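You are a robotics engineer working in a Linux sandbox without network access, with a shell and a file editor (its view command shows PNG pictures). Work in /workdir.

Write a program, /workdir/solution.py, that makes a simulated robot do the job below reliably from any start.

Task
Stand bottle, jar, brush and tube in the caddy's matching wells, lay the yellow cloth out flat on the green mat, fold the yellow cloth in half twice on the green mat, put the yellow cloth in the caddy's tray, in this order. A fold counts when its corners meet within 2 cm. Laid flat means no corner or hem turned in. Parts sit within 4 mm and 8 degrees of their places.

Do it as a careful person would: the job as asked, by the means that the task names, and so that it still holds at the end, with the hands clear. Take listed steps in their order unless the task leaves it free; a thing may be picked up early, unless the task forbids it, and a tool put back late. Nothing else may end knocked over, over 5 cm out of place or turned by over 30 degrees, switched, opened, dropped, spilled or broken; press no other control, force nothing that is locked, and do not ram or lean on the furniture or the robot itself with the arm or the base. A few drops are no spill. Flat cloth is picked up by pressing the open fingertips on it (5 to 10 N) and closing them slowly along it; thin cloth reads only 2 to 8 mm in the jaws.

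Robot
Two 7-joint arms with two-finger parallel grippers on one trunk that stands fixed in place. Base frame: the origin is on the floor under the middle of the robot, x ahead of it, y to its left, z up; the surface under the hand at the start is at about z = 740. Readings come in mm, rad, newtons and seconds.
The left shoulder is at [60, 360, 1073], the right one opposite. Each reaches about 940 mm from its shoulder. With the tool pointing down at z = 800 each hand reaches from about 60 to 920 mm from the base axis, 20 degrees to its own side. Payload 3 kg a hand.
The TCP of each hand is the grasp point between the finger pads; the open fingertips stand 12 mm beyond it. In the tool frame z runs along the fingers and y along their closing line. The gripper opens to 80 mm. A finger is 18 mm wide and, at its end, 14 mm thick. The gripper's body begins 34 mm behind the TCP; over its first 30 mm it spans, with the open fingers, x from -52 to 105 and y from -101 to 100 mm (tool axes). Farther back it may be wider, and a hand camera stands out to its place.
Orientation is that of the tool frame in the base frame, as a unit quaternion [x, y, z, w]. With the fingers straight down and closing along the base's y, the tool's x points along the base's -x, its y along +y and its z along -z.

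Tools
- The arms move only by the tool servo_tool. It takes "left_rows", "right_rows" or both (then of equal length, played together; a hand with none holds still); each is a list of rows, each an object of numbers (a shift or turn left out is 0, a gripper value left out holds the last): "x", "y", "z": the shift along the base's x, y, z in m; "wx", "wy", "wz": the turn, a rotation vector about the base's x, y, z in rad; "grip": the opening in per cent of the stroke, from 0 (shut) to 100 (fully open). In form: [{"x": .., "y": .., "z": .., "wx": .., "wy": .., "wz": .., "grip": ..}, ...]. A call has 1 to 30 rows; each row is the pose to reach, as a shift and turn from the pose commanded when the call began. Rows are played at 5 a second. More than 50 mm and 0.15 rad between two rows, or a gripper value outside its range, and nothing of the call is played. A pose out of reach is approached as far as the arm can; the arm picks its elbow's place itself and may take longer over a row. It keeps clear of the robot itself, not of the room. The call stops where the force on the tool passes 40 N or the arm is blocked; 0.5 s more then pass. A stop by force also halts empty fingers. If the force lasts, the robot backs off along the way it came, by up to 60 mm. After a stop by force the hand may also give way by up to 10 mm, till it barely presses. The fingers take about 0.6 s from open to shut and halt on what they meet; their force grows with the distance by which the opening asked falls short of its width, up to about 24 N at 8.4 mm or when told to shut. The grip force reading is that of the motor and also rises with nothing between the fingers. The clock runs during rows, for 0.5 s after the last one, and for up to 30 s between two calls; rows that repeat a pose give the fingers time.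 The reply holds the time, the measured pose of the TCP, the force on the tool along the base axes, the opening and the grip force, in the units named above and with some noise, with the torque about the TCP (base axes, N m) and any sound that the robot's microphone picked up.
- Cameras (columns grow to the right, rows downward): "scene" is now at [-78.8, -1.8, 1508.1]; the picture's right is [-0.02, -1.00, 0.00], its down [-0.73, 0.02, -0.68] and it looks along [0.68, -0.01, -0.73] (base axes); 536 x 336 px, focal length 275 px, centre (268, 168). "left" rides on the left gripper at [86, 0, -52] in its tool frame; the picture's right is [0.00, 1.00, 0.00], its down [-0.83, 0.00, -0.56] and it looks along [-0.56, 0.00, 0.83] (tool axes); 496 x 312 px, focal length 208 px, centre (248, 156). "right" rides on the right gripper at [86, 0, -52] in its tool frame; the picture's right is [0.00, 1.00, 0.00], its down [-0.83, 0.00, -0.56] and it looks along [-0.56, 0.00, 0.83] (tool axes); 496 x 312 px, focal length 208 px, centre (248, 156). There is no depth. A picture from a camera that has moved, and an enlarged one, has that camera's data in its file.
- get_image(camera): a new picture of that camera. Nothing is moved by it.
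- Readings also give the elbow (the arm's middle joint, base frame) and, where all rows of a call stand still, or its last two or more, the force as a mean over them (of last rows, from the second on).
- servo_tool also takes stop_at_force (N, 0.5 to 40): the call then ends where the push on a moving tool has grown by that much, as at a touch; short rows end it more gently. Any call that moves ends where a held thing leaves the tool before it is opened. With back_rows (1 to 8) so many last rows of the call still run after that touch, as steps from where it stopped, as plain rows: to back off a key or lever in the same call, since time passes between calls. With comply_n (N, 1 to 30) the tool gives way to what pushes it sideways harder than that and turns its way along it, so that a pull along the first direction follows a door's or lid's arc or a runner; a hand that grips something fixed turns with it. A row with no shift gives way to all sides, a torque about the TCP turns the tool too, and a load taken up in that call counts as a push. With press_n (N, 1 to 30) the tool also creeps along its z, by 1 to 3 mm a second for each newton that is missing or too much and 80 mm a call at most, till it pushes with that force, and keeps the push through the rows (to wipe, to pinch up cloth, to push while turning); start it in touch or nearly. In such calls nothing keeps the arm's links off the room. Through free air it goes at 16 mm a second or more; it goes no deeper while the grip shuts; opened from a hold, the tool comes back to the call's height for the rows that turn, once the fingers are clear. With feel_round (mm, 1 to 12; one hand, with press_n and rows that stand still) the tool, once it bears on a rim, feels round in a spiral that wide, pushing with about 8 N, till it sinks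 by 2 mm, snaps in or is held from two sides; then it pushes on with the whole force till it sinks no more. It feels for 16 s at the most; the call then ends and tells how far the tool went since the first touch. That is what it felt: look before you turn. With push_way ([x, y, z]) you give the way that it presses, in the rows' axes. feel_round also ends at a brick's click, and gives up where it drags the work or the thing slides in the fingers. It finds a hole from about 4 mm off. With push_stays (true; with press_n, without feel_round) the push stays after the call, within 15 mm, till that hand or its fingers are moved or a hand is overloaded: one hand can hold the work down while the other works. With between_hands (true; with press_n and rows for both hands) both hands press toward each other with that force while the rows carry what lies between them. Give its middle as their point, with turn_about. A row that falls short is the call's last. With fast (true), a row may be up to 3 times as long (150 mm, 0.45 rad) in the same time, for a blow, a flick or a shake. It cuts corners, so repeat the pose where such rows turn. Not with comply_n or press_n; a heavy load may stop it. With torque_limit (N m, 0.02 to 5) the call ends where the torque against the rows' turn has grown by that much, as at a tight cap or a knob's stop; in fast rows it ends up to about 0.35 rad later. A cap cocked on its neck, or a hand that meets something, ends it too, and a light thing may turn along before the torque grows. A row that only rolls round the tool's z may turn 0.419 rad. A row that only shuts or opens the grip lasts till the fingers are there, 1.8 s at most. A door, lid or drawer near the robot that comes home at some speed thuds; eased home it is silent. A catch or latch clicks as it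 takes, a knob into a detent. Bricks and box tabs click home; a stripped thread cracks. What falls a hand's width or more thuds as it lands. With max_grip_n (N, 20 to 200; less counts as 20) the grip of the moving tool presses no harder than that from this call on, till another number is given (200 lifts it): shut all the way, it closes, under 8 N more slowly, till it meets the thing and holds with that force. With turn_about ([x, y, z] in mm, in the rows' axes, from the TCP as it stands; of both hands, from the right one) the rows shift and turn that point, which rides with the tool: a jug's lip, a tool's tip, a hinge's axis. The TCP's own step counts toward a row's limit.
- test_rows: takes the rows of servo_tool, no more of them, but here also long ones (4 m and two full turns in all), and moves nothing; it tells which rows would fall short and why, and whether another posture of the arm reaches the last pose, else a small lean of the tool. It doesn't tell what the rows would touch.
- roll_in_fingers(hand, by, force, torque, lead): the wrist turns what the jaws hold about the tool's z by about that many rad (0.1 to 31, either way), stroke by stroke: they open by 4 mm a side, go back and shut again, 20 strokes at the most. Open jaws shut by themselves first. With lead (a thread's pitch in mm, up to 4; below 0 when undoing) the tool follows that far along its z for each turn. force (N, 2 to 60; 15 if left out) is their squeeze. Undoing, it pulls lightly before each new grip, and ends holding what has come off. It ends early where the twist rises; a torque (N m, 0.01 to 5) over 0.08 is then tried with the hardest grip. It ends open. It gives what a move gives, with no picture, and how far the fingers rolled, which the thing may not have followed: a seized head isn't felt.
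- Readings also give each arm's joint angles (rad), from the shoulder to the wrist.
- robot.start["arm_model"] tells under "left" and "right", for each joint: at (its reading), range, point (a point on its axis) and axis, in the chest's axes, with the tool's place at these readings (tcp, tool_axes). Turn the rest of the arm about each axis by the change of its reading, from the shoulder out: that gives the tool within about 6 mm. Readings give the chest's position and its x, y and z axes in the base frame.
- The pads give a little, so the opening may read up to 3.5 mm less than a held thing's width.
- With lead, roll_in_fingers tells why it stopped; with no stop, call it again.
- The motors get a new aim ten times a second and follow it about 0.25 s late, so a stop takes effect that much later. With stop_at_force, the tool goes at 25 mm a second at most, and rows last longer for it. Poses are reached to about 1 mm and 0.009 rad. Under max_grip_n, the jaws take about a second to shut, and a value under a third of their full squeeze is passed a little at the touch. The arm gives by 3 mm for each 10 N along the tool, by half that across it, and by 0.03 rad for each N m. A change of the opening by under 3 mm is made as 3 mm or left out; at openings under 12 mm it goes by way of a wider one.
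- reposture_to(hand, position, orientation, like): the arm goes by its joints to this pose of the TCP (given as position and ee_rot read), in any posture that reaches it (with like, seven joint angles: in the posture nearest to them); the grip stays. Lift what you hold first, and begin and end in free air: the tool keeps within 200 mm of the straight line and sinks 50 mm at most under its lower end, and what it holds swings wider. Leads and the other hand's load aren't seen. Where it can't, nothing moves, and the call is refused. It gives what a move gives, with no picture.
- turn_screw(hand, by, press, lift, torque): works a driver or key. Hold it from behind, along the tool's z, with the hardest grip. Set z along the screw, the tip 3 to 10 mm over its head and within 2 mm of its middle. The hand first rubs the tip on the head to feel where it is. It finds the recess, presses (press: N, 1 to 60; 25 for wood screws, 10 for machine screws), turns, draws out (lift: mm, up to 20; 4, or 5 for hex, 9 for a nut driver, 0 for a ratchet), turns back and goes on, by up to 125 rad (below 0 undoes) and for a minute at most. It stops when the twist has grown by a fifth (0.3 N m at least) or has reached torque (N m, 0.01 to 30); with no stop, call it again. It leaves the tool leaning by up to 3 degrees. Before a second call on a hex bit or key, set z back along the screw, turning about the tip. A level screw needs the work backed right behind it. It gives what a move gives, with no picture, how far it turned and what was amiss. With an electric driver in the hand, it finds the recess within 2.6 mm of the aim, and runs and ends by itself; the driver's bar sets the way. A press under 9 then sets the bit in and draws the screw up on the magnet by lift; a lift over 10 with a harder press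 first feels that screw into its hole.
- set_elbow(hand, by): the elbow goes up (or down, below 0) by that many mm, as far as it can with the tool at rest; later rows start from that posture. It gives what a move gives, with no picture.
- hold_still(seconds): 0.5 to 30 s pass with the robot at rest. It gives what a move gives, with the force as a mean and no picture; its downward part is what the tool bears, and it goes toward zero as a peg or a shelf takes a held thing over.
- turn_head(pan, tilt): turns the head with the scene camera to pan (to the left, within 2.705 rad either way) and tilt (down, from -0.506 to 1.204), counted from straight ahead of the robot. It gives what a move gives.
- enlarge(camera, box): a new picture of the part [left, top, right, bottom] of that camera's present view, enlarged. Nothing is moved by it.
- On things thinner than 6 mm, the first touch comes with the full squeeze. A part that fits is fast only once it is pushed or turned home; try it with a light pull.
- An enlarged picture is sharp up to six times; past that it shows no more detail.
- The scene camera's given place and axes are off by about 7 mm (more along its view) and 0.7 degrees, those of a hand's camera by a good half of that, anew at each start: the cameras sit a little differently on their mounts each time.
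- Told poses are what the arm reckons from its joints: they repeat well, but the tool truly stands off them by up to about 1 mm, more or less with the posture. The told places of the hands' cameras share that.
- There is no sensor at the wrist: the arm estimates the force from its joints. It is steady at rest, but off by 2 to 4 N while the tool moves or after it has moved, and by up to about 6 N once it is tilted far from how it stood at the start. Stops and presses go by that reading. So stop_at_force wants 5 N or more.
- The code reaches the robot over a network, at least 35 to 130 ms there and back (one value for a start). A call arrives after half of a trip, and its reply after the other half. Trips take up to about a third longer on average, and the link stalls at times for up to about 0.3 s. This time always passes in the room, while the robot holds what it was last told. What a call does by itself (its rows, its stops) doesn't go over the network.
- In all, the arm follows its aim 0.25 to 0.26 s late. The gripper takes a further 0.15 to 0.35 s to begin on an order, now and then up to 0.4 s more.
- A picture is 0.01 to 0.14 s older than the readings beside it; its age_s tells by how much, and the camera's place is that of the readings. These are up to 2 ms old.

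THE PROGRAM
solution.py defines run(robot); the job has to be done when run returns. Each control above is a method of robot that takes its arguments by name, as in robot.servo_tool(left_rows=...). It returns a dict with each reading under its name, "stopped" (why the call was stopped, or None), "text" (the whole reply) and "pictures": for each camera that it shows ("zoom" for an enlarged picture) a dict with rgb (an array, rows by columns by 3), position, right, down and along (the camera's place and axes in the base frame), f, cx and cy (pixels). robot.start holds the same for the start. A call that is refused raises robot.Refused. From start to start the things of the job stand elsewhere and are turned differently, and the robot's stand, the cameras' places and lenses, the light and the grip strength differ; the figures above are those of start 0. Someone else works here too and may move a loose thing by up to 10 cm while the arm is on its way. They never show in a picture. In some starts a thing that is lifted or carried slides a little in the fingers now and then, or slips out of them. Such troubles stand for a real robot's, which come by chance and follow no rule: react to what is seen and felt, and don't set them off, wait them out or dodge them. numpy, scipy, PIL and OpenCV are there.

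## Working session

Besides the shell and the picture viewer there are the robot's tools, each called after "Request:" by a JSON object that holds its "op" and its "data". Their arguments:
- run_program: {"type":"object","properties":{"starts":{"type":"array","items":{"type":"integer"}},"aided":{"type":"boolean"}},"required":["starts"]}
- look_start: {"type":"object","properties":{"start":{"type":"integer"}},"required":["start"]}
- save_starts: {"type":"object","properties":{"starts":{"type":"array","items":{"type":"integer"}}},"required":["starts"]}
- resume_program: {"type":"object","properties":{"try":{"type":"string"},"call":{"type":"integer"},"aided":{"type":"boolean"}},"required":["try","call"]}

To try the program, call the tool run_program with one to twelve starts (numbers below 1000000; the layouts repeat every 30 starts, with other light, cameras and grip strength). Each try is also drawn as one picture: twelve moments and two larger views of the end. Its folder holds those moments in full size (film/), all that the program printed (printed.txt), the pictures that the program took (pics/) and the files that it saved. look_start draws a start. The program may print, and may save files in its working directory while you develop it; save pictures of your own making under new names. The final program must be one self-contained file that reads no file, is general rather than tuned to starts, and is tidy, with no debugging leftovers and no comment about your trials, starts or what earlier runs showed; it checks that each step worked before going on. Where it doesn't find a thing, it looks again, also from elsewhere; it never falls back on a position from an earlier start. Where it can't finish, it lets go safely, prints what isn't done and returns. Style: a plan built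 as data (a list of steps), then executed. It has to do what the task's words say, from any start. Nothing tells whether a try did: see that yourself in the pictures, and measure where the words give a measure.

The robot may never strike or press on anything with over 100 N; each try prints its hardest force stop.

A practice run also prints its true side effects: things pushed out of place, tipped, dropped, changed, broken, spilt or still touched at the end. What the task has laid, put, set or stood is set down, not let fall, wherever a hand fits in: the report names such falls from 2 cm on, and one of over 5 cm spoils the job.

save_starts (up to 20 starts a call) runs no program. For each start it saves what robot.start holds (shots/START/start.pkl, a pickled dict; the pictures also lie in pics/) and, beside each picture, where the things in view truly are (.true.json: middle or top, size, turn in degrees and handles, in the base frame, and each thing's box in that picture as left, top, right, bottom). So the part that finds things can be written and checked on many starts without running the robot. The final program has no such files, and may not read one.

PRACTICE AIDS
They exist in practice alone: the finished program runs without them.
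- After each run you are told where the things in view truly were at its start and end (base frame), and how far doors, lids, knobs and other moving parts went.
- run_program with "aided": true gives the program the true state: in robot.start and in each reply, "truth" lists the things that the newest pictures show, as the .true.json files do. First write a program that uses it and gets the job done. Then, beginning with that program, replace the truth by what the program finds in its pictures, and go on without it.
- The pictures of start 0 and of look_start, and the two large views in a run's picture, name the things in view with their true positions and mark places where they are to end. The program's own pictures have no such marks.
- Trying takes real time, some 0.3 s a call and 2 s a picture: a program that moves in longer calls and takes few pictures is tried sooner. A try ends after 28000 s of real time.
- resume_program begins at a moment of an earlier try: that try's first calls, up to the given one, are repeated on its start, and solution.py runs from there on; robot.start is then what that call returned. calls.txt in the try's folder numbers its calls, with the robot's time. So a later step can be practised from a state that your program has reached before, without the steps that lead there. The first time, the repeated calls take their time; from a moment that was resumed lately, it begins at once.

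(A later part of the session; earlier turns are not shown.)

```bash
cd /workdir && cat src/90_run.py && cat dev/dbg.py
```

```text
# ---------------------------------------------------------------- the plan

TIME_LIMIT = 3000.0


@dataclass
class Step:
    """Both act and check raise a Setback where something is amiss."""
    name: str
    act: Callable
    check: Callable
    tries: int
    builds_on_last: bool = False


def make_plan(bench, stowing, folding):
    return [
        Step("find the mat, the caddy and the items", bench.look_round, bench.survey_caddy, 4),
        *[Step(f"stand the {item.name} in its well", partial(stowing.stand, item), partial(stowing.check, item),
               tries=12, builds_on_last=item is not ITEMS[0]) for item in ITEMS],
        Step("find the cloth", bench.survey_mat, folding.survey, 3),
        Step("lay the cloth out flat on the mat", folding.lay_out, folding.check_flat, 120),
        Step("fold the cloth in half", partial(folding.fold, LONG_CREASE, 0), folding.check_half, 40, builds_on_last=True),
        Step("fold the cloth in half again", partial(folding.fold, SHORT_CREASE, 1), folding.check_quarter, 40, builds_on_last=True),
        Step("put the cloth in the tray", folding.put_away, folding.check_put_away, 6, builds_on_last=True),
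        Step("leave all items in their wells", stowing.restore, partial(stowing.check, ITEMS[-1]), 6),
    ]


def succeeds(robot, name, *actions):
    try:
        for action in actions:
            action()
    except (Setback, robot.Refused) as trouble:
        setback(name, trouble)  #D
        return False
    return True


def execute(robot, plan, arms, recover):
    """Works through the plan. After a setback it goes back to the last step whose result is still there."""
    index = 0
    while index < len(plan) and plan[index].tries > 0 and arms.readings["time"] < TIME_LIMIT:
        step = plan[index]
        step.tries -= 1
        if succeeds(robot, step.name, step.act):
            if succeeds(robot, step.name, step.check):
                done(step.name, arms)  #D
                index += 1
                continue
        else:
            succeeds(robot, "let go", recover)
            if not step.builds_on_last and succeeds(robot, step.name, step.check):
                index += 1
                continue
        while plan[index].builds_on_last and not succeeds(robot, plan[index - 1].name, plan[index - 1].check):
            index -= 1
    return plan[index:]


def run(robot):
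    robot = prepare(robot)  #D
    bench = Bench(robot)
    stowing, folding = Stowing(bench), Folding(bench)
    plan = make_plan(bench, stowing, folding)
    plan = trimmed(plan, bench, folding)  #D
    left_over = execute(robot, plan, bench.arms, folding.let_go)
    succeeds(robot, "let go", folding.let_go)
    left_over = left_over[:1]  #D
    print("Not done: " + "; ".join(step.name for step in left_over) if left_over else "All is done.")
import pickle, os, sys
LOG=open('log.txt','w'); SHOTS=[]; DBG={'truth':None,'n':0}
def log(*a): print(*[np.round(x,1).tolist() if isinstance(x,np.ndarray) else round(float(x),2) if isinstance(x,(float,np.floating)) else x for x in a],file=LOG,flush=True)
CALLS=open('trace.txt','w')
def trace(arms,rows,options):
    R=arms.readings
    print(R['time'],len(next(iter(rows.values()))),options or '',*[f"{h[0]} {R[h+'_position']} F{R[h+'_wrist_force']} w{R[h+'_gripper_width']} g{R[h+'_grip_force']}" for h in rows],R['stopped'] or '',file=CALLS,flush=True)
    if R['stopped']: log('STOP',R['time'],R['stopped'][:90])
    elif 'short' in R['text']: log('TEXT',R['time'],[l for l in R['text'].splitlines() if 'short' in l][0][:250])
def keep(arms,camera,view):
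    DBG['n']+=1; os.makedirs('views',exist_ok=True)
    pickle.dump(dict(rgb=view.rgb.astype(np.uint8),hidden=view.hidden>0,position=view.position,right=view.axes[0],down=view.axes[1],along=view.axes[2],f=view.focal,cx=view.centre[0],cy=view.centre[1],white=view.white,cam=camera,truth=DBG['truth'],
        state={k:v for k,v in arms.readings.items() if k not in('pictures','text','arm_model')}),open('views/%03d.pkl'%DBG['n'],'wb'))
class Spy:
    def __init__(s,r): s._r=r; s.start=r.start; s.Refused=r.Refused; DBG['truth']=r.start.get('truth')
    def __getattr__(s,k):
        f=getattr(s._r,k)
        def g(**a):
            rep=f(**a)
            if k in('get_image','enlarge'): DBG['truth']=rep.get('truth')
            return rep
        return g
def true(name):
    t=_true(name)
    return t if t is None or 'cloth' in name or 'tray' in name else {k:t[k] for k in('centre','tilt','yaw')}
def _true(name):
    for t in DBG['truth'] or []:
        if name in t['name']: return t
def true_cloth(mat,tag=''):
    t=true('yellow cloth')
    if t: c=np.array(t['own_corners']); log('  TRUE',tag,'#%d'%DBG['n'],np.c_[mat.local(c),c[:,2]-740].round().astype(int).tolist(),t['lies_open'],t['top_z']-740); return c
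def save(name,im): cv2.imwrite(name+'.png',np.clip(im,0,255).astype(np.uint8)[...,::-1] if im.ndim==3 else np.clip(im,0,255).astype(np.uint8))
import traceback
def meet(tc):
    d=np.linalg.norm(tc[:,None]-tc[None],axis=2); return np.sort([d[i,j] for i in range(4) for j in range(i)]).round()
def shape(f):
    m=f.bench.mat; t=true('yellow cloth'); tc=np.array(t['own_corners']) if t else None
    try: c=f.cloth.quadrilateral()
    except Setback: log(' shape none',round(f.cloth.area/100)); return
    c=np.roll(c,-np.argmin(c@(m.u+m.v)),0)
    off=np.linalg.norm(c[:,None,:2]-tc[None,:,:2],axis=2).min(1) if t else np.zeros(0)
    log(' shape',m.local(c).round(),'sides',np.linalg.norm(c-np.roll(c,-1,0),axis=1).round(),'stray',round(f.cloth.strays(c)),'gaps',f.cloth.gaps(c).round(),'trueoff',off.round(),'meet',meet(tc) if t else [],'area',round(f.cloth.area/100))
def setback(name,e):
    log('SETBACK',DBG['bench'].arms.readings['time'],name[:22],':',str(e)[:70],[fr.name for fr in traceback.extract_tb(sys.exc_info()[2])][1:4])
def done(name,arms): log('DONE',arms.readings['time'],name)
def prepare(robot):
    DBG['sid']=start_id(robot); globals().update(VARIANT(DBG['sid'])); log('VARIANT',DBG['sid'],VARIANT(DBG['sid'])); return Spy(robot)
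def trimmed(plan,bench,folding):
    DBG['bench']=bench
    return [s for s in plan if (ITEMS_TOO or 'well' not in s.name) and (CLOTH_TOO or 'cloth' not in s.name)]
def swing_test(f,samples):
    if not SWING or DBG.get('swung'): return
    DBG['swung']=1; f.arms.follow({h:p[:3] for h,p in samples.items()},fast=True); log('SWING t0',f.arms.readings['time'])
    for k in range(10):
        r=f.arms.robot.get_image(camera='scene'); t=true('yellow cloth')
        if t: c=np.array(t['own_corners']); c=c[np.argsort(c[:,2])[:2]]; log('SWING',r.get('time'),f.bench.mat.local(c)[:,1].round(),(c[:,2]-740).round())
    f.arms.move({h:p[0] for h,p in samples.items()},step=15,gently=True); f.arms.rest(3.0)
SWING=False; ITEMS_TOO=True; CLOTH_TOO=True
def VARIANT(s): return {}
def shake_test(f,lane,span): pass
SKIP=()
def trimmed(plan,bench,folding):
    DBG['bench']=bench
    for s in plan:
        if any(s.name.startswith(k) if k[-1]!='$' else s.name==k[:-1] for k in SKIP):
            def once(s=s,act=s.act): s.act=act
            s.act=once
    return [s for s in plan if (ITEMS_TOO or 'well' not in s.name) and (CLOTH_TOO or 'cloth' not in s.name)]
FROM=None; TRIES=1
def trimmed(plan,bench,folding):
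    DBG['bench']=bench
    if FROM:
        i=[s.name for s in plan].index(FROM); rest=[replace(s,tries=TRIES,builds_on_last=False) for s in plan[i:-1]]
        return [plan[0],plan[5]]+rest
    return [s for s in plan if (ITEMS_TOO or 'well' not in s.name) and (CLOTH_TOO or 'cloth' not in s.name)]
def close_ups(f,hand,k):
    c=f.corners(f.cloth)[k]; f.cameras.look(hand,circle(c,45)); true_cloth(f.bench.mat,'closeup')
LOOPS=0
_trimmed=trimmed
def trimmed(plan,bench,folding):
    p=_trimmed(plan,bench,folding)
    return p+[replace(s) for k in range(LOOPS) for s in plan[5:10]]
ORACLE=(13.5,22)
def oracle(f,stage):
    t=true('yellow cloth'); tc=np.array(t['own_corners']) if t else np.zeros((4,3)); m=meet(tc); n0=DBG['n']
    fr=f.bench.mat if stage<3 else Frame(f.bench.caddy.origin,f.bench.caddy.angle+np.pi/2); hand=RIGHT if stage<3 else LEFT
    key=tuple(tc.round().ravel())
    if DBG.get('key')!=key:
        DBG['key']=key
        q=f.cloth.quadrilateral(); q=np.roll(q,-np.argmin(q@(fr.u+fr.v)),0)
        for k,su in ((0,-1),(1,1)):
            out=unit(su*fr.u-fr.v)
            with suppress(Setback):
                f.bench.travel({hand:reaching(hand,pose(level(q[k],TABLE+(115 if stage<3 else 140))+(55 if stage<3 else 40)*out,yaw_choices(hand,q[k],heading(-out))[0]))})
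                f.cameras.look(hand,circle(q[k]-12*out,42))
        log('CHECK',stage,n0,DBG['n'],m)
    if stage==1 and m[1]>ORACLE[0] or stage==2 and m[-1]>ORACLE[1]: raise Setback('oracle')
```

```bash
cd /workdir && cat src/50_hold.py
```

```text
# ---------------------------------------------------------------- holding the cloth

AHEAD, LEFTWARD = towards(0.0), towards(np.pi / 2)
SINGLE_PLEAT, DOUBLE_PLEAT = (0.7, 2.8), (2.8, 5.5)
STROKE_PRESS, STROKE_LIFT, STROKE_OPENING, ANCHOR_SINK = 6.0, 0.5, 44.0, 4.0
ASTRIDE = Grasp(np.pi / 4, 21.5, (21.5, 21.5), 40.0, (0.12, 0.12))
CURTAIN = replace(ASTRIDE, slant=0.58)
LONG_CREASE = Grasp(0.0, 16.0, (-3.5, 1.0), 50.0, (0.0, 0.0))
SHORT_CREASE = Grasp(0.0, 13.0, (-3.0, -3.0), 79.0, (0.1, 0.36), (0.12, 0.05), widths=DOUBLE_PLEAT)
PAT = Grasp(np.pi / 4, 3.0, (3.0, 3.0), 0.0, (0.12, 0.12))


def edge_between(corners):
    return Frame(corners[LEFT], heading(corners[RIGHT] - corners[LEFT]))


def abreast(frame, span, profile):
    """Ways for both hands, on either side of the frame's origin, through (v, height) pairs."""
    return {hand: [frame.at(SIDEWAYS[hand] * span / 2, v, height) for v, height in profile] for hand in HANDS}


def arc(start, end, height):
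    """Stations from one frame to another."""
    turn = wrapped(end.angle - start.angle)
    return [(Frame(start.origin + t * (end.origin - start.origin), start.angle + t * turn), height)
            for t in np.linspace(0, 1, 7)]


class Holding:
    """Pinches the cloth up from the table, carries it and lets it go."""

    def __init__(self, bench):
        self.bench, self.arms, self.cameras = bench, bench.arms, bench.cameras
        self.held = {}

    def look(self, hand, near, half, cell=1.0):
        view = self.cameras.look(hand)
        true_cloth(self.bench.mat, sys._getframe(1).f_code.co_name.strip("<>"))  #D
        return Silhouette(view, near, half, cell)

    def fitted(self, hand, pinch, beside=None, origin=None):
        """The pinch, turned and leant as little as it takes to get there from the origin, clear of all; or None."""
        changes = [(askew, lean) for askew in (0.0, 0.25, -0.25, 0.5, -0.5)
                   for lean in (pinch.lean, 0.0, 0.12, -0.12, 0.24, -0.24, 0.33, -0.36, -0.5)]
        way = [pinch.point] if origin is None else np.linspace(pinch.point, origin, 6)
        for askew, lean in sorted(changes, key=lambda change: 1.5 * abs(change[0]) + abs(change[1] - pinch.lean)):
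            for yaw in yaw_choices(hand, pinch.point, pinch.yaw + askew):
                choice = replace(pinch, yaw=yaw, lean=lean)
                if all(self._is_feasible(hand, replace(choice, point=point), beside) for point in way):
                    return choice
        return None

    def _is_feasible(self, hand, pinch, beside):
        body, fingers = hand_points(pinch.pose(14), pinch.opening)
        return (within_reach(hand, pinch.pose(14), 4) and self.bench.room(np.vstack([body, fingers])) > 8
                and self.bench.mat.local(pinch.point)[1] > -self.bench.mat_half[1]
                and (beside is None or min(gap_between({hand: pinch.pose(h), OTHER[hand]: beside}) for h in (14, 62)) > 12))

    def pinch(self, pinches, press=10.0):
        """Presses the open fingertips on the cloth and closes them along it. Gives the hands that caught nothing."""
        self._press(pinches, press)
        return self._shut(pinches, press)

    def scoop(self, pinches, press=6.0):
        """The same, but the inner finger stays where it is, and the outer one comes to it."""
        self._press(pinches, press)
        self._slide_outer_fingers(pinches, lambda p: np.linspace(p.opening, 12, 8), press)
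        self.cameras.look("scene"); true_cloth(self.bench.mat, "scooped")  #D
        return self._shut(pinches, press)

    def _slide_outer_fingers(self, pinches, widths, press):
        rows = {hand: [dict(zip("xyz", map(float, (width - self.arms.width(hand)) / 2000 * p.outward)),
                            grip=float(100 * width / STROKE)) for width in widths(p)] for hand, p in pinches.items()}
        self.arms.play(rows, press_n=press)

    def _press(self, pinches, press):
        openings = {hand: p.opening for hand, p in pinches.items()}
        self.arms.move({hand: p.pose(42) for hand, p in pinches.items()}, step=20, opening=openings)
        self.arms.move({hand: p.pose(22) for hand, p in pinches.items()}, step=5, stop_at_force=15, may_stop=True)
        self.arms.jaws({hand: [opening] * 6 for hand, opening in openings.items()}, press_n=press)

    def _shut(self, pinches, press):
        zs = [self.arms.height(hand) for hand in pinches]  #D
        self.arms.jaws({hand: [0, 0] for hand in pinches}, press_n=press, max_grip_n=20)
        self.arms.shift(pinches, 10 * UP, step=5, may_stop=True)
        self.arms.jaws({hand: [0, 0] for hand in pinches}, max_grip_n=200)
        self.cameras.look("scene"); true_cloth(self.bench.mat, "pinched")  #D
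        for z, (hand, p) in zip(zs, pinches.items()): log(" pinch", hand, self.arms.readings["time"], self.bench.mat.local(p.point), p.opening, "lean", p.lean, "z", z, "w", self.arms.width(hand), self.arms.squeeze(hand), "OK" if self.arms.holds(hand) else "MISS")  #D
        self.held.update({hand: p for hand, p in pinches.items() if self.arms.holds(hand)})
        return [hand for hand in pinches if hand not in self.held]

    def stroke(self, hand, line, start, end, anchors):
        """One hand holds the cloth down at one of the anchors, while the other strokes along a frame's u."""
        outward = SIDEWAYS[hand] * line.u
        ends = (Pinch(line.at(u, 0), line.v, STROKE_OPENING, heading(-outward)) for u in np.linspace(end, start, 12)[:6])
        last = next(filter(None, (self.fitted(hand, pinch, origin=line.at(start, 0)) for pinch in ends)), None)
        if last is None:
            log(" no stroke", hand)  #D
            return
        first = replace(last, point=line.at(start, 0))
        anchor = self._anchor(OTHER[hand], anchors, heading(outward), first.pose(22))
        log(" stroke", hand, self.bench.mat.local(first.point), self.bench.mat.local(last.point), round(abs(end - start)), round(first.lean, 2), anchor is not None and self.bench.mat.local(anchor), anchor is not None and anchor[3:5] * 10)  #D
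        if anchor is None:
            return
        poses, openings = {hand: first.pose(22), OTHER[hand]: anchor}, {hand: STROKE_OPENING, OTHER[hand]: 0}
        self.bench.travel({h: shifted(p, 25 * UP) for h, p in poses.items()}, openings)
        self.arms.move(poses, step=8, stop_at_force=15, may_stop=True)
        self.arms.jaws({h: [opening] * 6 for h, opening in openings.items()}, press_n=STROKE_PRESS)
        self.arms.shift([OTHER[hand]], -ANCHOR_SINK * UP, may_stop=True)
        self.arms.shift([hand], last.point - first.point + STROKE_LIFT * UP, step=8, stop_at_force=22, may_stop=True)
        log("  stroked", *[(self.bench.mat.local(self.arms.position(h)).round().tolist(), round(float(self.arms.height(h)), 1), self.arms.force(h).tolist()) for h in poses])  #D
        self.arms.shift(HANDS, 40 * UP, step=20)
        self.cameras.look("scene"); true_cloth(self.bench.mat, "stroked")  #D

    def _anchor(self, hand, points, yaw, beside):
        """The pose of a hand whose shut fingers hold down one of the points, clear of the other hand; or None."""
        for point, lean, turn in product(points, (0.2, 0.36), (0.0, 0.4, -0.4)):
            for choice in yaw_choices(hand, point, yaw + turn):
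                with suppress(Setback):
                    p = reaching(hand, pose(level(point, TABLE + 22), choice, lean, yaw))
                    if (np.hypot(*p[3:5]) < 0.55 and gap_between({hand: p, OTHER[hand]: beside}) > 12
                            and self.bench.room(np.vstack(hand_points(shifted(p, -8 * UP), 0))) > 8):
                        return p
        return None

    def take_tip(self, hand, near, direction):
        """Pinches astride the tip that points that way, further in after each miss."""
        pinch = Pinch(near, direction, STROKE, heading(-direction))
        for attempt in range(3):
            for height, half in ((150, 200), (70, 90))[min(attempt, 1):]:
                self.bench.travel({hand: reaching(hand, pinch.pose(height))})
                cloth = self.look(hand, pinch.point, half)
                pinch = cloth.corner_pinch(cloth.tip(direction), 40 + 6 * attempt, 10 + 3 * attempt)
                log(" tip", self.bench.mat.local(pinch.point), round(np.degrees(heading(pinch.outward))), round(apart(pinch.point, self.arms.position(OTHER[hand]))))  #D
                pinch = self.fitted(hand, pinch, beside=self.arms.pose(OTHER[hand]))
                if pinch is None:
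                    raise Setback("a tip of the cloth lies out of reach")
            if not self.pinch({hand: pinch}):
                return
        raise Setback("a tip of the cloth could not be pinched up")

    def fitted_together(self, pinches):
        pinches = dict(pinches)
        for hand in pinches:
            beside = pinches[OTHER[hand]].pose(14) if OTHER[hand] in pinches else self.arms.pose(OTHER[hand])
            pinches[hand] = self.fitted(hand, pinches[hand], beside)
            if pinches[hand] is None:
                raise Setback("the cloth lies out of reach")
        return pinches

    def hover(self, pinches, height):
        hovering = {hand: reaching(hand, p.pose(height)) for hand, p in self.fitted_together(pinches).items()}
        self.bench.travel(hovering, dict.fromkeys(pinches, 60))

    def take(self, pinches, height, aim, pinch=None):
        """Hovers over the pinches, aims each anew from its picture and pinches; again after a miss."""
        for attempt in range(4):
            self.hover(pinches, height)
            aimed = {hand: aim(hand, p, attempt) for hand, p in pinches.items()}
            if any(apart(aimed[hand].point, pinches[hand].point) > 35 for hand in aimed):
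                raise Setback("the cloth is no longer where it lay")
            pinches = {hand: aimed[hand] for hand in (pinch or self.pinch)(self.fitted_together(aimed))}
            if not pinches:
                return
        raise Setback("the cloth could not be pinched up")

    def take_tidily(self, pinches, widths):
        """Pinches with both hands; smooths the pleats out again unless both have such a width."""
        if self.pinch(pinches) or not all(widths[0] < self.arms.width(hand) < widths[1] for hand in pinches):
            log("ACT untidy")  #D
            self.held = {}
            self.arms.jaws({hand: [0] * 6 for hand in pinches}, press_n=STROKE_PRESS)
            self.arms.jaws({hand: np.linspace(13, min(p.opening + 4, STROKE), 10) for hand, p in pinches.items()},
                           press_n=STROKE_PRESS)
            self.arms.shift(pinches, 45 * UP, step=15)
            raise Setback("the cloth did not come up in a tidy pleat")

    def pat(self, corners):
        """Presses both corners of an edge flat."""
        edge = edge_between(corners)
        pinches = self.fitted_together({hand: PAT.pinch(hand, edge, corner) for hand, corner in corners.items()})
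        self.bench.travel({hand: p.pose(50) for hand, p in pinches.items()}, dict.fromkeys(pinches, 0))
        self._press(pinches, 10.0)
        self.arms.shift(pinches, 40 * UP, step=20)
        self.cameras.look("scene"); true_cloth(self.bench.mat, "patted")  #D

    def take_edge(self, corners):
        """Pinches astride both corners of an edge."""
        edge = edge_between(corners)

        def aim(hand, pinch, attempt):
            corner = self.look(hand, pinch.point + 30 * pinch.outward, 70, 0.5).corner(-edge.v, SIDEWAYS[hand] * edge.u)
            return ASTRIDE.pinch(hand, edge, corner, 3 * attempt)

        self.take({hand: ASTRIDE.pinch(hand, edge, corner) for hand, corner in corners.items()}, 62, aim)

    def holding_pose(self, hand, point):
        return reaching(hand, self.held[hand].pose(point[2] - TABLE, point))

    def carry(self, ways, step=40.0):
        """Leads the holding hands through points."""
        self.arms.move({hand: [self.holding_pose(hand, point) for point in way] for hand, way in ways.items()},
                       step=step, gently=True)
        self.check_hold()

    def check_hold(self):
        if not all(self.arms.holds(hand) for hand in self.held):
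            raise Setback("the cloth slipped out of the fingers")

    def lead(self, stations, span, step=35.0, grasp=CURTAIN):
        """Leads the edge that both hands hold through stations: each a frame at the edge's middle and a height."""
        paths = {hand: [] for hand in HANDS}
        for edge, height in stations:
            for hand, (point,) in abreast(edge, span, [(0, height)]).items():
                held, aim = self.held[hand], grasp.pinch(hand, edge, point)
                held.yaw, held.lean, held.outward = held.yaw + wrapped(aim.yaw - held.yaw), aim.lean, aim.outward
                paths[hand].append(self.holding_pose(hand, point))
        self.arms.move(paths, step=step, gently=True)
        self.check_hold()

    def held_edge(self):
        """The frame at the middle between the hands."""
        ends = {hand: self.arms.position(hand) for hand in HANDS}
        return Frame((ends[LEFT] + ends[RIGHT]) / 2, edge_between(ends).angle)

    def swing_round(self, frame):
        """Lifts the edge that both hands hold and swings it round till it lies along the frame's u."""
        edge = self.held_edge()
        self.lead(arc(Frame(edge.at(0, 50), edge.angle), frame, 300), np.clip(self.arms.span(), 185, 220))

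    def stretch(self, most):
        """Draws the right hand away from the left till the cloth is taut, and gives their distance."""
        away = unit(level(self.arms.position(RIGHT) - self.arms.position(LEFT), 0))
        farthest = reaching(RIGHT, shifted(self.arms.pose(RIGHT), (most - self.arms.span()) * away))
        self.arms.move({RIGHT: farthest}, step=5, stop_at_force=6, may_stop=True)
        log(" stretch", self.arms.readings["time"], self.arms.span())  #D
        self.check_hold()
        return self.arms.span()

    def flick(self, ways):
        """Goes through the points row by row, quickly and without turning the hands, so that the cloth swings."""
        samples = {}
        for hand, way in ways.items():
            farthest = max(way, key=lambda point: apart(point, SHOULDER[hand]))
            samples[hand] = [np.r_[point, self.holding_pose(hand, farthest)[3:]] for point in way]
        self.arms.move({hand: poses[0] for hand, poses in samples.items()}, step=25, gently=True)
        self.arms.rest(2.0)
        self.cameras.look("scene"); true_cloth(self.bench.mat, "preflick"); swing_test(self, samples)  #D
        self.arms.follow(samples, fast=True)
        self.check_hold()

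    def unpinch(self, hands=HANDS, press=6.0):
        """Sets the fingertips down and spreads the pleats out flat again, outwards, as the jaws open."""
        pinches = {hand: self.held.pop(hand) for hand in hands}
        self.arms.jaws({hand: [0] * 6 for hand in hands}, press_n=press)
        self._slide_outer_fingers(pinches, lambda p: np.linspace(13, min(p.opening + 4, STROKE), 8), press)
        self.arms.shift(hands, 45 * UP, step=15)

    def wipe_off(self, direction, widest=40):
        """Opens the jaws and goes on, so that the rear finger lays the pleat over."""
        for way, rise, opening in ((6, 0, 16), (12, 2, widest), (4 + widest / 2, 8, widest)):
            ends = {hand: self.arms.position(hand) + way * direction + rise * UP for hand in self.held}
            self.arms.move({hand: self.holding_pose(hand, end) for hand, end in ends.items()},
                           step=8, opening=dict.fromkeys(ends, opening))
        self.arms.shift(self.held, 45 * UP, step=15)
        self.held = {}

    def release(self, *hands):
        self.arms.jaws(dict.fromkeys(hands, 24))
        self.held = {hand: pinch for hand, pinch in self.held.items() if hand not in hands}

    def let_go(self):
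        """Puts down on the mat what the hands still hold, and takes them aside."""
        self.held = {hand: pinch for hand, pinch in self.held.items() if self.arms.holds(hand)}
        if self.held and not all(self._is_low_over_mat(hand) for hand in self.held):
            self._bring_over_mat(RIGHT if RIGHT in self.held else LEFT)
        if self.held:
            hands = list(self.held)
            with suppress(Setback):
                self.arms.shift(hands, (min(map(self.arms.height, hands)) - 30) * -UP, step=5, stop_at_force=10)
            self.release(*hands)
            self._rise(hands)
        self.bench.park(*HANDS)

    def _rise(self, hands):
        """Goes straight up, so that cloth which clings to a finger falls back where it lay."""
        with suppress(Setback):
            self.arms.move({hand: reaching(hand, shifted(self.arms.pose(hand), 330 * UP)) for hand in hands}, dwell=4)

    def _is_low_over_mat(self, hand):
        return self.arms.height(hand) < 70 and self.bench.is_over_mat(self.arms.position(hand))

    def _bring_over_mat(self, hand):
        mat = self.bench.mat
        if OTHER[hand] in self.held:
            self.release(OTHER[hand])
        with suppress(Setback):
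            self.bench.park(OTHER[hand])
        for attempt in range(3):
            with suppress(Setback):
                self.held[hand].lean = 0.0
                self.carry({hand: [level(self.arms.position(hand), TABLE + 380 - 60 * attempt), mat.at(-130, 50, 330)]})
                self.carry({hand: [mat.at(-150, 10, 200), mat.at(-190, -90, 50)]})
            if self._is_low_over_mat(hand) or not self.arms.holds(hand):
                return
```

```bash
cd /workdir && cat src/40_shape.py && cat dev/f3.py && cat dev/lay.py
```

```text
# ---------------------------------------------------------------- the cloth's outline

SIDE = 292.0
HEM_INSET = 4.0
SIDEWAYS = {LEFT: -1.0, RIGHT: 1.0}


def across(direction):
    return np.cross(UP, direction)


@dataclass
class Pinch:
    """Where the jaws close on the cloth, the way out of it from there, and how the hand stands for that."""
    point: np.ndarray
    outward: np.ndarray
    opening: float
    yaw: float
    lean: float = 0.0

    def pose(self, height, point=None):
        return pose(level(self.point if point is None else point, TABLE + height), self.yaw, self.lean, self.yaw)


@dataclass(frozen=True)
class Grasp:
    """How both hands take the corners of an edge. The slant turns their pleats from along the edge out of it."""
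    slant: float
    inset: float        # from the sides
    depths: tuple       # from the edge, of the left and the right hand
    opening: float
    leans: tuple        # of the left and the right hand, apart
    more_lean: tuple = (0.0, 0.0)
    widths: tuple = (0.7, 5.5)  # that the jaws read on a tidy pleat

    @property
    def carried(self):
        """The grasp as it is while the hands turn about each other."""
        return replace(self, leans=np.add(self.leans, self.more_lean))

    def pinch(self, hand, edge, corner, deeper=0.0):
        """The edge is a frame with u from the left corner to the right one. The hand's camera stands outside."""
        sideways, index = SIDEWAYS[hand] * edge.u, HANDS.index(hand)
        outward = np.sin(self.slant) * sideways - np.cos(self.slant) * edge.v
        yaw = heading(np.sin(self.slant) * edge.v - np.cos(self.slant) * sideways)
        point = corner - (self.inset + deeper * np.tan(self.slant)) * sideways + (self.depths[index] + deeper) * edge.v
        return Pinch(point, outward, self.opening + deeper, yaw, self.leans[index])


class Silhouette:
    """The yellow cloth as one picture shows it, redrawn on the table."""

    def __init__(self, view, near, half=520, cell=1.0, height=2.0):
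        self.grid, self.height = Grid(Frame(near, 0.0), half, cell), height
        points = self.grid.points(height)
        red, blue = view.tones[..., 1], view.tones[..., 2]
        yellow = view.sample(np.where(red < 0.55, red - blue, 0) * (1 - view.hidden), points) > 0.6
        self.mask = ndimage.binary_fill_holes(largest_patch(ndimage.binary_opening(yellow, np.ones((3, 3)))))
        self.area = self.mask.sum() * cell ** 2
        if self.area < 400:
            raise Setback("the cloth is not in sight")
        contours, _ = cv2.findContours(self.mask.astype(np.uint8), cv2.RETR_EXTERNAL, cv2.CHAIN_APPROX_NONE)
        cells = max(contours, key=len)[:, 0]
        self.outline = self.grid.place(cells, height)
        self.is_border = ndimage.binary_erosion(view.shows(points), iterations=4)[cells[:, 1], cells[:, 0]]
        self.inside = points[self.mask]
        self.middle = self.inside.mean(0)

    def covers(self, points):
        cells = (self.grid.frame.local(points) - self.grid.steps[0]) / self.grid.cell
        return ndimage.map_coordinates(self.mask, [cells[..., 1], cells[..., 0]], order=0)

    def tip(self, direction):
        """The point of the outline that lies farthest that way."""
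        index = np.argmax(self.outline @ direction)
        if not self.is_border[index]:
            raise Setback("the end of the cloth is out of sight")
        return self.outline[index]

    def corner(self, outward, sideways):
        """Where the two edges that face these ways meet, from their last centimetres."""
        tip = self.tip(outward + sideways)
        along, aside = (self.outline - tip) @ outward, (self.outline - tip) @ sideways
        front = along[(aside < -6) & (aside > -36) & (along > -25) & self.is_border]
        side = aside[(along < -6) & (along > -36) & (aside > -25) & self.is_border]
        if min(len(front), len(side)) < 5:
            raise Setback("a corner of the cloth is out of shape")
        return tip + np.percentile(front, 60) * outward + np.percentile(side, 60) * sideways

    def sharpness(self, points):
        """How much of the ground around each point is bare: a half on an edge, three quarters on a corner."""
        disc = np.vstack([circle(np.zeros(3), radius) for radius in (8, 16, 24, 32)])
        return 1 - self.covers(points[:, None] + disc).mean(1)

    def hem_pinches(self, opening=42.0, offset=66.0):
        """Pinches on the outline, some way clockwise from its tips; first those by sharp tips near the right arm."""
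        sharpness = ndimage.gaussian_filter1d(self.sharpness(self.outline), 2, mode="wrap")
        peaks = sharpness == ndimage.maximum_filter1d(sharpness, int(60 / self.grid.cell), mode="wrap")
        ranked = []
        for index in np.flatnonzero(peaks):
            onward = np.roll(self.outline, -index, 0)
            stretch = onward[:1 + np.argmax(np.linalg.norm(onward - self.outline[index], axis=1) > offset)]
            ring = circle(stretch[-1], 22)
            if len(stretch) > 20 and 0.2 < self.covers(ring).mean() < 0.8:
                outward = unit(stretch[-1] - ring[self.covers(ring)].mean(0))
                bend = np.abs((stretch - stretch[0]) @ across(unit(stretch[-1] - stretch[0]))).max()
                pinch = Pinch(stretch[-1] - HEM_INSET * outward, outward, opening, heading(outward) % np.pi - np.pi / 2)
                ranked.append((sharpness[index] - bend / 150 - apart(pinch.point, SHOULDER[RIGHT]) / 1500, pinch))
        return [pinch for _, pinch in sorted(ranked, key=lambda entry: -entry[0])]

    def inner_pinches(self, opening=42.0):
        """Pinches well within the outline, in all directions; first those near the right arm."""
        depth = ndimage.distance_transform_edt(self.mask)[self.mask] * self.grid.cell
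        points = self.inside[depth > min(25, depth.max() - 5)]
        points = points[np.argsort(np.linalg.norm(points - SHOULDER[RIGHT], axis=1))[::len(points) // 6 + 1]]
        return [Pinch(point, across(towards(yaw)), opening, yaw)
                for point in points for yaw in bearing(RIGHT, point) + np.array([0.0, 0.8, -0.8, 1.6])]

    def corner_pinch(self, tip, opening, overlap):
        """A pinch astride the tip, as near to it as each finger finds so much cloth to stand on."""
        outward = unit(tip - self.inside[np.linalg.norm(self.inside - tip, axis=1) < 55].mean(0))
        sideways = np.arange(-45.0, 46.0)
        for depth in np.arange(20, opening / 2 + overlap + 16):
            chord = sideways[self.covers(tip - depth * outward + sideways[:, None] * across(outward))]
            if len(chord) >= opening + 2 * overlap:
                break
        middle = np.clip(chord.mean(), -8, 8) if len(chord) else 0.0
        return Pinch(tip - depth * outward + middle * across(outward), outward, opening, heading(-outward))

    def quadrilateral(self):
        """The corners, counterclockwise, in which four straight lines along the outline meet."""
        outline = self.outline[:, :2]
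        corners = cv2.boxPoints(cv2.minAreaRect(outline.astype(np.float32))).astype(float)
        corners = corners[np.argsort([heading(corner - self.middle[:2]) for corner in corners])]
        for reach in (30, 10):
            lines = []
            for a, b in zip(corners, np.roll(corners, -1, 0)):
                along, off = turned(outline - a, -heading(b - a)).T
                near = outline[(np.abs(along / apart(a, b) - 0.5) < 0.36) & (np.abs(off) < reach)]
                if len(near) < 20:
                    raise Setback("the cloth has no four straight edges")
                dx, dy, x, y = cv2.fitLine(near.astype(np.float32), cv2.DIST_HUBER, 0, 0.01, 0.01).ravel()
                lines.append(np.cross([x, y, 1], [x + dx, y + dy, 1]))
            meetings = np.cross(np.roll(lines, 1, 0), lines)
            corners = meetings[:, :2] / meetings[:, 2:]
        return np.c_[corners, np.full(4, TABLE + self.height)]

    def strays(self, corners):
        """How far the outline strays from the quadrilateral."""
        polygon = corners[:, :2].astype(np.float32)
        return max(abs(cv2.pointPolygonTest(polygon, (float(x), float(y)), True)) for x, y, _ in self.outline[::3])

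    def gaps(self, corners):
        """How far the outline stays from each corner."""
        return np.linalg.norm(self.outline - corners[:, None], axis=2).min(1)


# dev/f3.py RUNS: fold 1 and 2, stage by stage, corners in the order a b c d of the flat cloth
import sys,re,glob,ast,numpy as np
T=lambda l:np.array(ast.literal_eval(re.search(r'\[\[.*\]\]',l)[0]))
S=lambda a:' '.join('%4d'%x for x in np.round(a))
for run in sys.argv[2:]:
  for d in sorted(glob.glob(f'/workdir/runs/{run}_*')):
    L=open(d+'/log.txt').read().splitlines(); o=None
    for i,l in enumerate(L):
        if l.startswith('DONE') and 'flat' in l:
            j=max(k for k in range(i) if 'TRUE survey' in L[k]); t=T(L[j]); m=t[:,:2].mean(0)
            o=np.argsort([(np.arctan2(*(p[:2]-m)[::-1])+np.pi)%(2*np.pi) for p in t])
        if l.startswith('DONE') and (('flat' in l and sys.argv[1]=='1') or (l.endswith('in half') and sys.argv[1]=='2')):
            st={}; P=[]
            for x in L[i+1:]:
                if x.startswith(('DONE','SETBACK')): break
                if 'TRUE' in x: st.setdefault(x.split()[1],T(x)[o])
                if x.startswith(' pinch'): P.append(ast.literal_eval(re.search(r'\[.*?\]',x)[0])+[float(x.split(' w ')[1].split()[0])])
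            if 'survey' not in st or len(P)<2: continue
            A,B,C,D=st['aim'],st['pinched'],st['lifted'],st['survey']; P=np.array(P[:2])
            if sys.argv[1]=='1':
                print(d.split('/')[-1].ljust(12),'w',P[:,2],'off',S([P[0,1]-(A[0,1]+A[3,1])/2,P[1,1]-(A[1,1]+A[2,1])/2]),'| len',S([A[3,1]-A[0,1],A[2,1]-A[1,1]]),'| moved ad bc',S((B-A)[[0,3,1,2],1]),'| z',S(C[[0,3,1,2],2]),'| res L',S((D[0]-D[3])[:2]),'R',S((D[1]-D[2])[:2]))
            else:
                print(d.split('/')[-1].ljust(12),'w',P[:,2],'u abcd',S(A[:,0]-P[0,0]),'R',S(P[1:,0]-P[0,0]),'| moved',S((B-A)[:,0]),'| z',S(C[:,2]),'| along',S(D[:,1].mean()-D[:,1]),'across',S(D[:,0]-D[:,0].mean()),'was',S(A[:,1].mean()-A[:,1]))
# dev/lay.py RUN: actions and, per survey, area + corner offsets (^ over, _ under)
import sys,re,glob,ast,numpy as np
for run in sys.argv[1:2]:
  for d in sorted(glob.glob(f'/workdir/runs/{run}_*'),key=lambda d:int(re.findall(r'start(\d+)',d)[0])):
    if sys.argv[2:] and re.findall(r'start(\d+)',d)[0] not in sys.argv[2:]: continue
    o=[];tc=None;new=False;n=''
    for l in open(d+'/log.txt'):
        w=l.split()
        if l.startswith('ACT'): o.append(w[1].upper() if 'iron' not in l else 'i'+w[1][-1]); new=True
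        elif 'TRUE survey' in l: tc=np.array(ast.literal_eval(re.search(r'\[\[.*\]\]',l)[0])); n=w[2]
        elif l.startswith(' shape') and new:
            new=False; a=int(w[-1]); t=f'{n}:{a}'
            if l.startswith(' shape [') and a>480:
                q=np.array(ast.literal_eval(re.search(r'\[\[.*?\]\]',l)[0])); D=np.linalg.norm(tc[:,None,:2]-q[None],axis=2)
                t+=''.join(' %s%s%d'%('abcd'[k],'^' if tc[D[:,k].argmin(),2]>2 else '_',D[:,k].min()) for k in (range(2) if 'FLIP' in [x for x in o if x[0] not in '[i'][-1:] else range(4)) if D[:,k].min()>14)
            o.append('['+t+']')
        elif l.startswith('STOP') and '40 N' in l: o.append('**40N@'+w[1])
        elif l.startswith('SETBACK') and 'check_' not in l: o.append('!'+l.split(' : ')[1][:22].replace(' ','_'))
        elif l.startswith('DONE') and 'cloth' in l and 'find' not in l: o.append('=%s@%.0f\n    '%({'lay':'FLAT','put':'TRAY'}.get(w[2],'FOLD2' if 'again' in l else 'FOLD1'),float(w[1])))
    print(d.split('start')[-1]+':',' '.join(o))
```

```bash
cd /workdir && cat src/10_base.py
```

```text
"""Stands four things in a caddy's wells, then spreads a cloth on a mat, folds it twice and lays it in the tray.

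Lengths are in mm and angles in rad, in the base frame. A pose is (x, y, z, lean x, lean y, yaw): the fingers
point down, are turned by the yaw (0: closing along y, camera towards the robot) and then lean that way.
"""
from contextlib import suppress
from dataclasses import dataclass, replace
from functools import cached_property, partial
from itertools import islice, product
from typing import Callable

import cv2
import numpy as np
from scipy import ndimage, optimize
from scipy.spatial.transform import Rotation

LEFT, RIGHT = "left", "right"
HANDS = (LEFT, RIGHT)
OTHER = {LEFT: RIGHT, RIGHT: LEFT}
UP = np.array([0.0, 0.0, 1.0])
TABLE = 740.0
FINGERTIP = 12.0
STROKE = 80.0
SHOULDER = {LEFT: np.array([60.0, 360.0, 1073.0]), RIGHT: np.array([60.0, -360.0, 1073.0])}
PARKING = {LEFT: (450.0, 400.0, 1050.0), RIGHT: (480.0, -450.0, 1050.0)}
YAW_RANGE = {LEFT: (-3.45, 1.9), RIGHT: (-1.9, 3.45)}
FINGERS_DOWN = Rotation.from_quat([0, 1, 0, 0])


class Setback(Exception):
    """A step went otherwise than meant; it may be tried again."""


# ---------------------------------------------------------------- geometry

def unit(vector):
    return np.asarray(vector, float) / (np.linalg.norm(vector, axis=-1, keepdims=True) + 1e-9)


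def heading(vector):
    return float(np.arctan2(vector[1], vector[0]))


def towards(angle):
    return np.array([np.cos(angle), np.sin(angle), 0.0])


def wrapped(angle):
    return (angle + np.pi) % (2 * np.pi) - np.pi


def level(point, z):
    return np.array([point[0], point[1], z], float)


def apart(a, b):
    """The distance of two points as seen from above."""
    return float(np.hypot(a[0] - b[0], a[1] - b[1]))


def pose(point, yaw, lean=0.0, lean_heading=0.0):
    return np.r_[point, lean * towards(lean_heading)[:2], yaw]


def shifted(p, shift):
    return np.r_[p[:3] + shift, p[3:]]


def rotation(p):
    return Rotation.from_rotvec([p[4], -p[3], 0]) * Rotation.from_euler("z", p[5]) * FINGERS_DOWN


def bearing(hand, point):
    return heading(np.asarray(point)[:2] - SHOULDER[hand][:2])


def within_reach(hand, p, spare=19.0):
    """The wrist lies 207 mm behind the TCP and 88 mm to its side, at most 719 mm from the shoulder."""
    axis = rotation(p).apply(UP)
    arm = p[:3] - 207 * axis - SHOULDER[hand]
    along = arm @ axis
    return np.hypot(np.linalg.norm(arm - along * axis) - 88, along) < 719 - spare


def reaching(hand, p):
    """The pose, with the fingers leant away from the shoulder as little as the arm needs to get there."""
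    for lean in np.arange(0, 1.2, 0.03):
        leant = p + pose(np.zeros(3), 0.0, lean, bearing(hand, p))
        if within_reach(hand, leant):
            return leant
    raise Setback(f"a place is beyond the reach of the {hand} hand")


def yaw_choices(hand, point, yaw, period=2 * np.pi):
    """The turns that equal the yaw up to the period and that the wrist can make at this point."""
    low, high = bearing(hand, point) + np.array(YAW_RANGE[hand])
    return [y for y in yaw + period * np.arange(-5, 6) if low <= y <= high]


@dataclass
class Frame:
    """A level frame: u runs along its heading, v to the left of that, heights count from the table."""
    origin: np.ndarray
    angle: float

    @property
    def u(self):
        return towards(self.angle)

    @property
    def v(self):
        return towards(self.angle + np.pi / 2)

    def at(self, u, v, height=0.0):
        u, v, height = (np.asarray(a, float)[..., None] for a in (u, v, height))
        return level(self.origin, TABLE) + u * self.u + v * self.v + height * UP

    def local(self, point):
        offset = np.asarray(point)[..., :2] - self.origin[:2]
        return np.stack([offset @ self.u[:2], offset @ self.v[:2]], -1)


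# ---------------------------------------------------------------- arms

class Arms:
    """Moves the hands along paths of poses and keeps the newest readings."""

    def __init__(self, robot):
        self.robot = robot
        self.readings = robot.start
        self.yaw = {hand: 0.0 for hand in HANDS}
        self.grip_limit = 200

    def position(self, hand):
        return np.array(self.readings[f"{hand}_position"], float)

    def rotation(self, hand):
        return Rotation.from_quat(self.readings[f"{hand}_ee_rot"])

    def width(self, hand):
        return self.readings[f"{hand}_gripper_width"]

    def squeeze(self, hand):
        return self.readings[f"{hand}_grip_force"]

    def force(self, hand):
        return np.array(self.readings[f"{hand}_wrist_force"], float)

    def height(self, hand):
        return self.position(hand)[2] - TABLE

    def span(self):
        return apart(*map(self.position, HANDS))

    def holds(self, hand):
        return self.width(hand) > 0.7 and self.squeeze(hand) > 2

    def pose(self, hand):
        axis = self.rotation(hand).apply(UP)
        p = pose(self.position(hand), 0.0, np.arccos(np.clip(-axis[2], -1, 1)), heading(axis))
        upright = Rotation.from_rotvec([-p[4], p[3], 0]) * self.rotation(hand) * FINGERS_DOWN.inv()
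        p[5] = self.yaw[hand] + wrapped(upright.as_rotvec()[2] - self.yaw[hand])
        return p

    def play(self, rows, **options):
        """One call of servo_tool; gives the reason of a stop, or None."""
        self.readings = self.robot.servo_tool(**{f"{hand}_rows": r for hand, r in rows.items()}, **options)
        trace(self, rows, options)  #D
        return self.readings["stopped"]

    def jaws(self, openings, **options):
        """Goes through the openings (mm; one or a list for each hand) without moving the arms."""
        return self.play({hand: [{"grip": float(100 * w / STROKE)} for w in np.atleast_1d(widths)]
                          for hand, widths in openings.items()}, **options)

    def rest(self, seconds):
        self.readings = self.robot.hold_still(seconds=seconds)

    def is_twisted(self, hand):
        """Whether the upper arm or the forearm has rolled far from the plain posture."""
        angles = self.readings[f"{hand}_joint angles"]
        return abs(angles[2]) > 0.45 or abs(angles[4]) > 1.5

    def reposture(self, hand, p):
        """Takes an arm to a pose by its joints, in the plain posture if there is one. Only in free air."""
        plain = [bearing(hand, p), 0.0, 0.0, 2.1, 0.0, 1.0, float(bearing(hand, p) - p[5])]
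        with suppress(self.robot.Refused):
            self.readings = self.robot.reposture_to(hand=hand, position=p[:3].tolist(),
                                                    orientation=rotation(p).as_quat().tolist(), like=plain)
            self.yaw[hand] = p[5]
        log(" unwound", hand, self.readings["time"], np.array(self.readings[f"{hand}_joint angles"]))  #D

    def unwind(self, hand):
        if self.is_twisted(hand):
            self.reposture(hand, self.pose(hand))

    def move(self, paths, step=45.0, gently=False, dwell=0, opening=None, may_stop=False, **options):
        """Leads each hand through its poses, by at most step mm a row. Gives the reason of a stop, or None."""
        ways = {hand: np.vstack([self.pose(hand), np.atleast_2d(path)]) for hand, path in paths.items()}
        costs = np.max([[self._rows_needed(a, b, step) for a, b in zip(way, way[1:])] for way in ways.values()], 0)
        marks = np.r_[0, np.cumsum(costs)]
        count = int(np.ceil(marks[-1])) + (3 if gently else 0)
        speeds = np.minimum(np.minimum(np.arange(count) + 1, count - np.arange(count)), 4 if gently else 1)
        times = marks[-1] * np.r_[0, np.cumsum(speeds) / speeds.sum(), [1] * dwell]
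        samples = {hand: np.stack([np.interp(times, marks, column) for column in way.T], 1)
                   for hand, way in ways.items()}
        return self.follow(samples, opening, may_stop, **options)

    def follow(self, samples, opening=None, may_stop=False, **options):
        """Plays one row for each pose but the first, which is where the hand stands."""
        for first in range(0, max(map(len, samples.values())) - 1, 30):
            parts = {hand: np.array(poses[first:first + 31]) for hand, poses in samples.items()}
            stop = self.play({hand: [self._row(poses[0], p, (opening or {}).get(hand)) for p in poses[1:]]
                              for hand, poses in parts.items()}, **options)
            for hand, poses in parts.items():
                self._follow_yaw(hand, poses)
            if stop and may_stop:
                return stop
            if stop or not all(self._is_at(hand, poses[-1]) for hand, poses in parts.items()):
                raise Setback(stop or "an arm fell short of its aim")
        return None

    def shift(self, hands, shift, **options):
        return self.move({hand: shifted(self.pose(hand), shift) for hand in hands}, **options)

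    def _is_at(self, hand, p):
        turn = (self.rotation(hand) * rotation(p).inv()).magnitude()
        return np.linalg.norm(self.position(hand) - p[:3]) < 12 and turn < 0.1

    def _follow_yaw(self, hand, poses):
        misfits = [np.linalg.norm(p[:3] - self.position(hand))
                   + 300 * (self.rotation(hand) * rotation(p).inv()).magnitude() for p in poses]
        self.yaw[hand] = poses[int(np.argmin(misfits)), 5]

    @staticmethod
    def _rows_needed(a, b, step):
        turn = 20 * max((rotation(p + (b - a) / 20) * rotation(p).inv()).magnitude() for p in (a, (a + b) / 2, b))
        return max(np.linalg.norm(b[:3] - a[:3]) / step, turn / 0.14, 1e-3)

    @staticmethod
    def _row(start, p, opening):
        change = np.r_[(p[:3] - start[:3]) / 1000, (rotation(p) * rotation(start).inv()).as_rotvec()]
        row = dict(zip(("x", "y", "z", "wx", "wy", "wz"), map(float, change)))
        if opening is not None:
            row["grip"] = float(100 * opening / STROKE)
        return row


# ---------------------------------------------------------------- pictures

class View:
    """A picture with its camera."""

    def __init__(self, picture, shift=0.0, white=None):
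        self.rgb = np.asarray(picture["rgb"], np.float32)
        self.white = self._brightest_tone() if white is None else white
        self.position = np.array(picture["position"], float) + shift
        self.axes = np.array([picture["right"], picture["down"], picture["along"]], float)
        self.focal = picture["f"]
        self.centre = np.array([picture["cx"], picture["cy"]], float)
        self.hidden = np.zeros(self.rgb.shape[:2], np.float32)

    def _brightest_tone(self):
        light = self.rgb.sum(2)
        low, high = np.percentile(light, [85, 97])
        return np.median(self.rgb[(light >= low) & (light <= high)], 0)

    @cached_property
    def tones(self):
        """Logarithms, against white, of each pixel's lightness, of red over green and of blue over green."""
        r, g, b = np.moveaxis(np.log((cv2.GaussianBlur(self.rgb, (0, 0), 0.6) + 6) / (self.white + 6)), -1, 0)
        return np.dstack([(r + g + b) / 3, r - g, b - g]).astype(np.float32)

    def likeness(self, tone):
        """How well each pixel fits a tone, from 0 to 1."""
        shaded, lit, spread = np.array(tone, np.float32)
        offset, way = (self.tones - shaded) / spread, (lit - shaded) / spread
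        nearest = np.clip(offset @ way / (way @ way), 0, 1)[..., None] * way
        return np.exp(-0.5 * ((offset - nearest) ** 2).sum(2))

    def project(self, points):
        seen = (np.asarray(points, float) - self.position) @ self.axes.T
        return self.centre + self.focal * seen[..., :2] / np.maximum(seen[..., 2:], 1.0)

    def rays(self, pixels):
        slopes = (np.asarray(pixels, float) - self.centre) / self.focal
        return np.concatenate([slopes, np.ones_like(slopes[..., :1])], -1) @ self.axes

    def on_level(self, pixels, z):
        rays = self.rays(pixels)
        return self.position + rays * (z - self.position[2]) / rays[..., 2:]

    def sample(self, image, points, outside=0.0):
        """The image's values where a grid of points shows in it."""
        pixels = (self.project(points) - 0.5).astype(np.float32)
        return cv2.remap(image, pixels[..., 0], pixels[..., 1], cv2.INTER_LINEAR, borderValue=(outside,) * 4)

    def hide(self, points):
        """Marks what lies behind the hull of the points as not shown."""
        if ((points - self.position) @ self.axes[2]).min() > 20:
            cv2.fillConvexPoly(self.hidden, cv2.convexHull(self.project(points).astype(np.int32)), 1.0)

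    def shows(self, points):
        return self.sample(self.hidden, points, outside=1.0) < 0.01


class Grid:
    """A square raster in a level frame, for pictures that are redrawn as seen from straight above."""

    def __init__(self, frame, half, cell):
        self.frame, self.cell = frame, cell
        self.steps = np.arange(-half, half + cell / 2, cell)

    def points(self, height):
        return self.frame.at(*np.meshgrid(self.steps, self.steps), height)

    def place(self, column_row, height=0.0):
        u, v = np.moveaxis(self.steps[0] + self.cell * np.asarray(column_row, float), -1, 0)
        return self.frame.at(u, v, height)


class Cameras:
    """Takes pictures, and corrects each hand camera's place by where it sees the finger pads."""

    PADS_APART = 94.0
    PADS_MIDDLE = np.array([-2.6, 0.2, 3.6])

    def __init__(self, arms):
        self.arms = arms
        self.error = {hand: np.zeros(3) for hand in HANDS}
        self.white = {}

    def look(self, camera, around=None):
        """A picture; enlarged to the given points, if there are any."""
        shift = self.arms.rotation(camera).apply(self.error[camera]) if camera in HANDS else 0.0
        view = View(self.arms.robot.get_image(camera=camera)["pictures"][camera], shift, self.white.get(camera))
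        if around is not None:
            pixels, size = view.project(around), view.rgb.shape[1::-1]
            box = np.r_[np.clip(pixels.min(0), 0, np.subtract(size, 20)), np.clip(pixels.max(0), 20, size)]
            reply = self.arms.robot.enlarge(camera=camera, box=[int(b) for b in box])
            view = View(reply["pictures"]["zoom"], shift, view.white)
        for hand in HANDS:
            self._hide_fingers(view, hand)
        keep(self.arms, camera, view)  #D
        return view

    def calibrate(self, hand):
        """The jaws have to be open, before a ground that is lighter than the pads, with the table in view."""
        self.error[hand] = np.zeros(3)
        self.white.pop(hand, None)
        view = self.look(hand)
        light = cv2.GaussianBlur(view.rgb.max(2), (0, 0), 0.7)
        middles, areas = [], []
        for left, right in ((95, 200), (296, 400)):
            part = light[190:305, left:right]
            dark = ndimage.binary_opening(part < 1.3 * np.percentile(part, 5) + 22, np.ones((3, 3)))
            rows, columns = np.nonzero(largest_patch(dark))
            middles.append([columns.mean() + left + 0.5, rows.mean() + 190.5])
            areas.append(len(rows))
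        rays = view.rays(middles)
        seen = view.position + rays.mean(0) * self.PADS_APART / np.linalg.norm(rays[0] - rays[1])
        error = self.PADS_MIDDLE - self.arms.rotation(hand).inv().apply(seen - self.arms.position(hand))
        shapes = np.array(areas) / (middles[1][0] - middles[0][0]) ** 2
        log("error", hand, error, shapes * 1000)  #D
        if np.linalg.norm(error) > 22 or shapes.min() < 0.034 or shapes.max() > 0.05:
            raise Setback(f"the {hand} camera does not show the finger pads clearly")
        self.error[hand], self.white[hand] = error, view.white

    def _hide_fingers(self, view, hand):
        gap = self.arms.width(hand) / 2
        for side in (-1, 1):
            tip = [(x, side * (gap + y), FINGERTIP + 2) for x in (-11, 11) for y in (-2, 17)]
            root = [(x, side * (gap + y), -30) for x in (-20, 24) for y in (-2, 40)]
            view.hide(self.arms.position(hand) + self.arms.rotation(hand).apply(tip + root))


def largest_patch(mask):
    labels, count = ndimage.label(mask)
    return labels == 1 + np.argmax(np.bincount(labels.ravel(), minlength=2)[1:]) if count else mask
```

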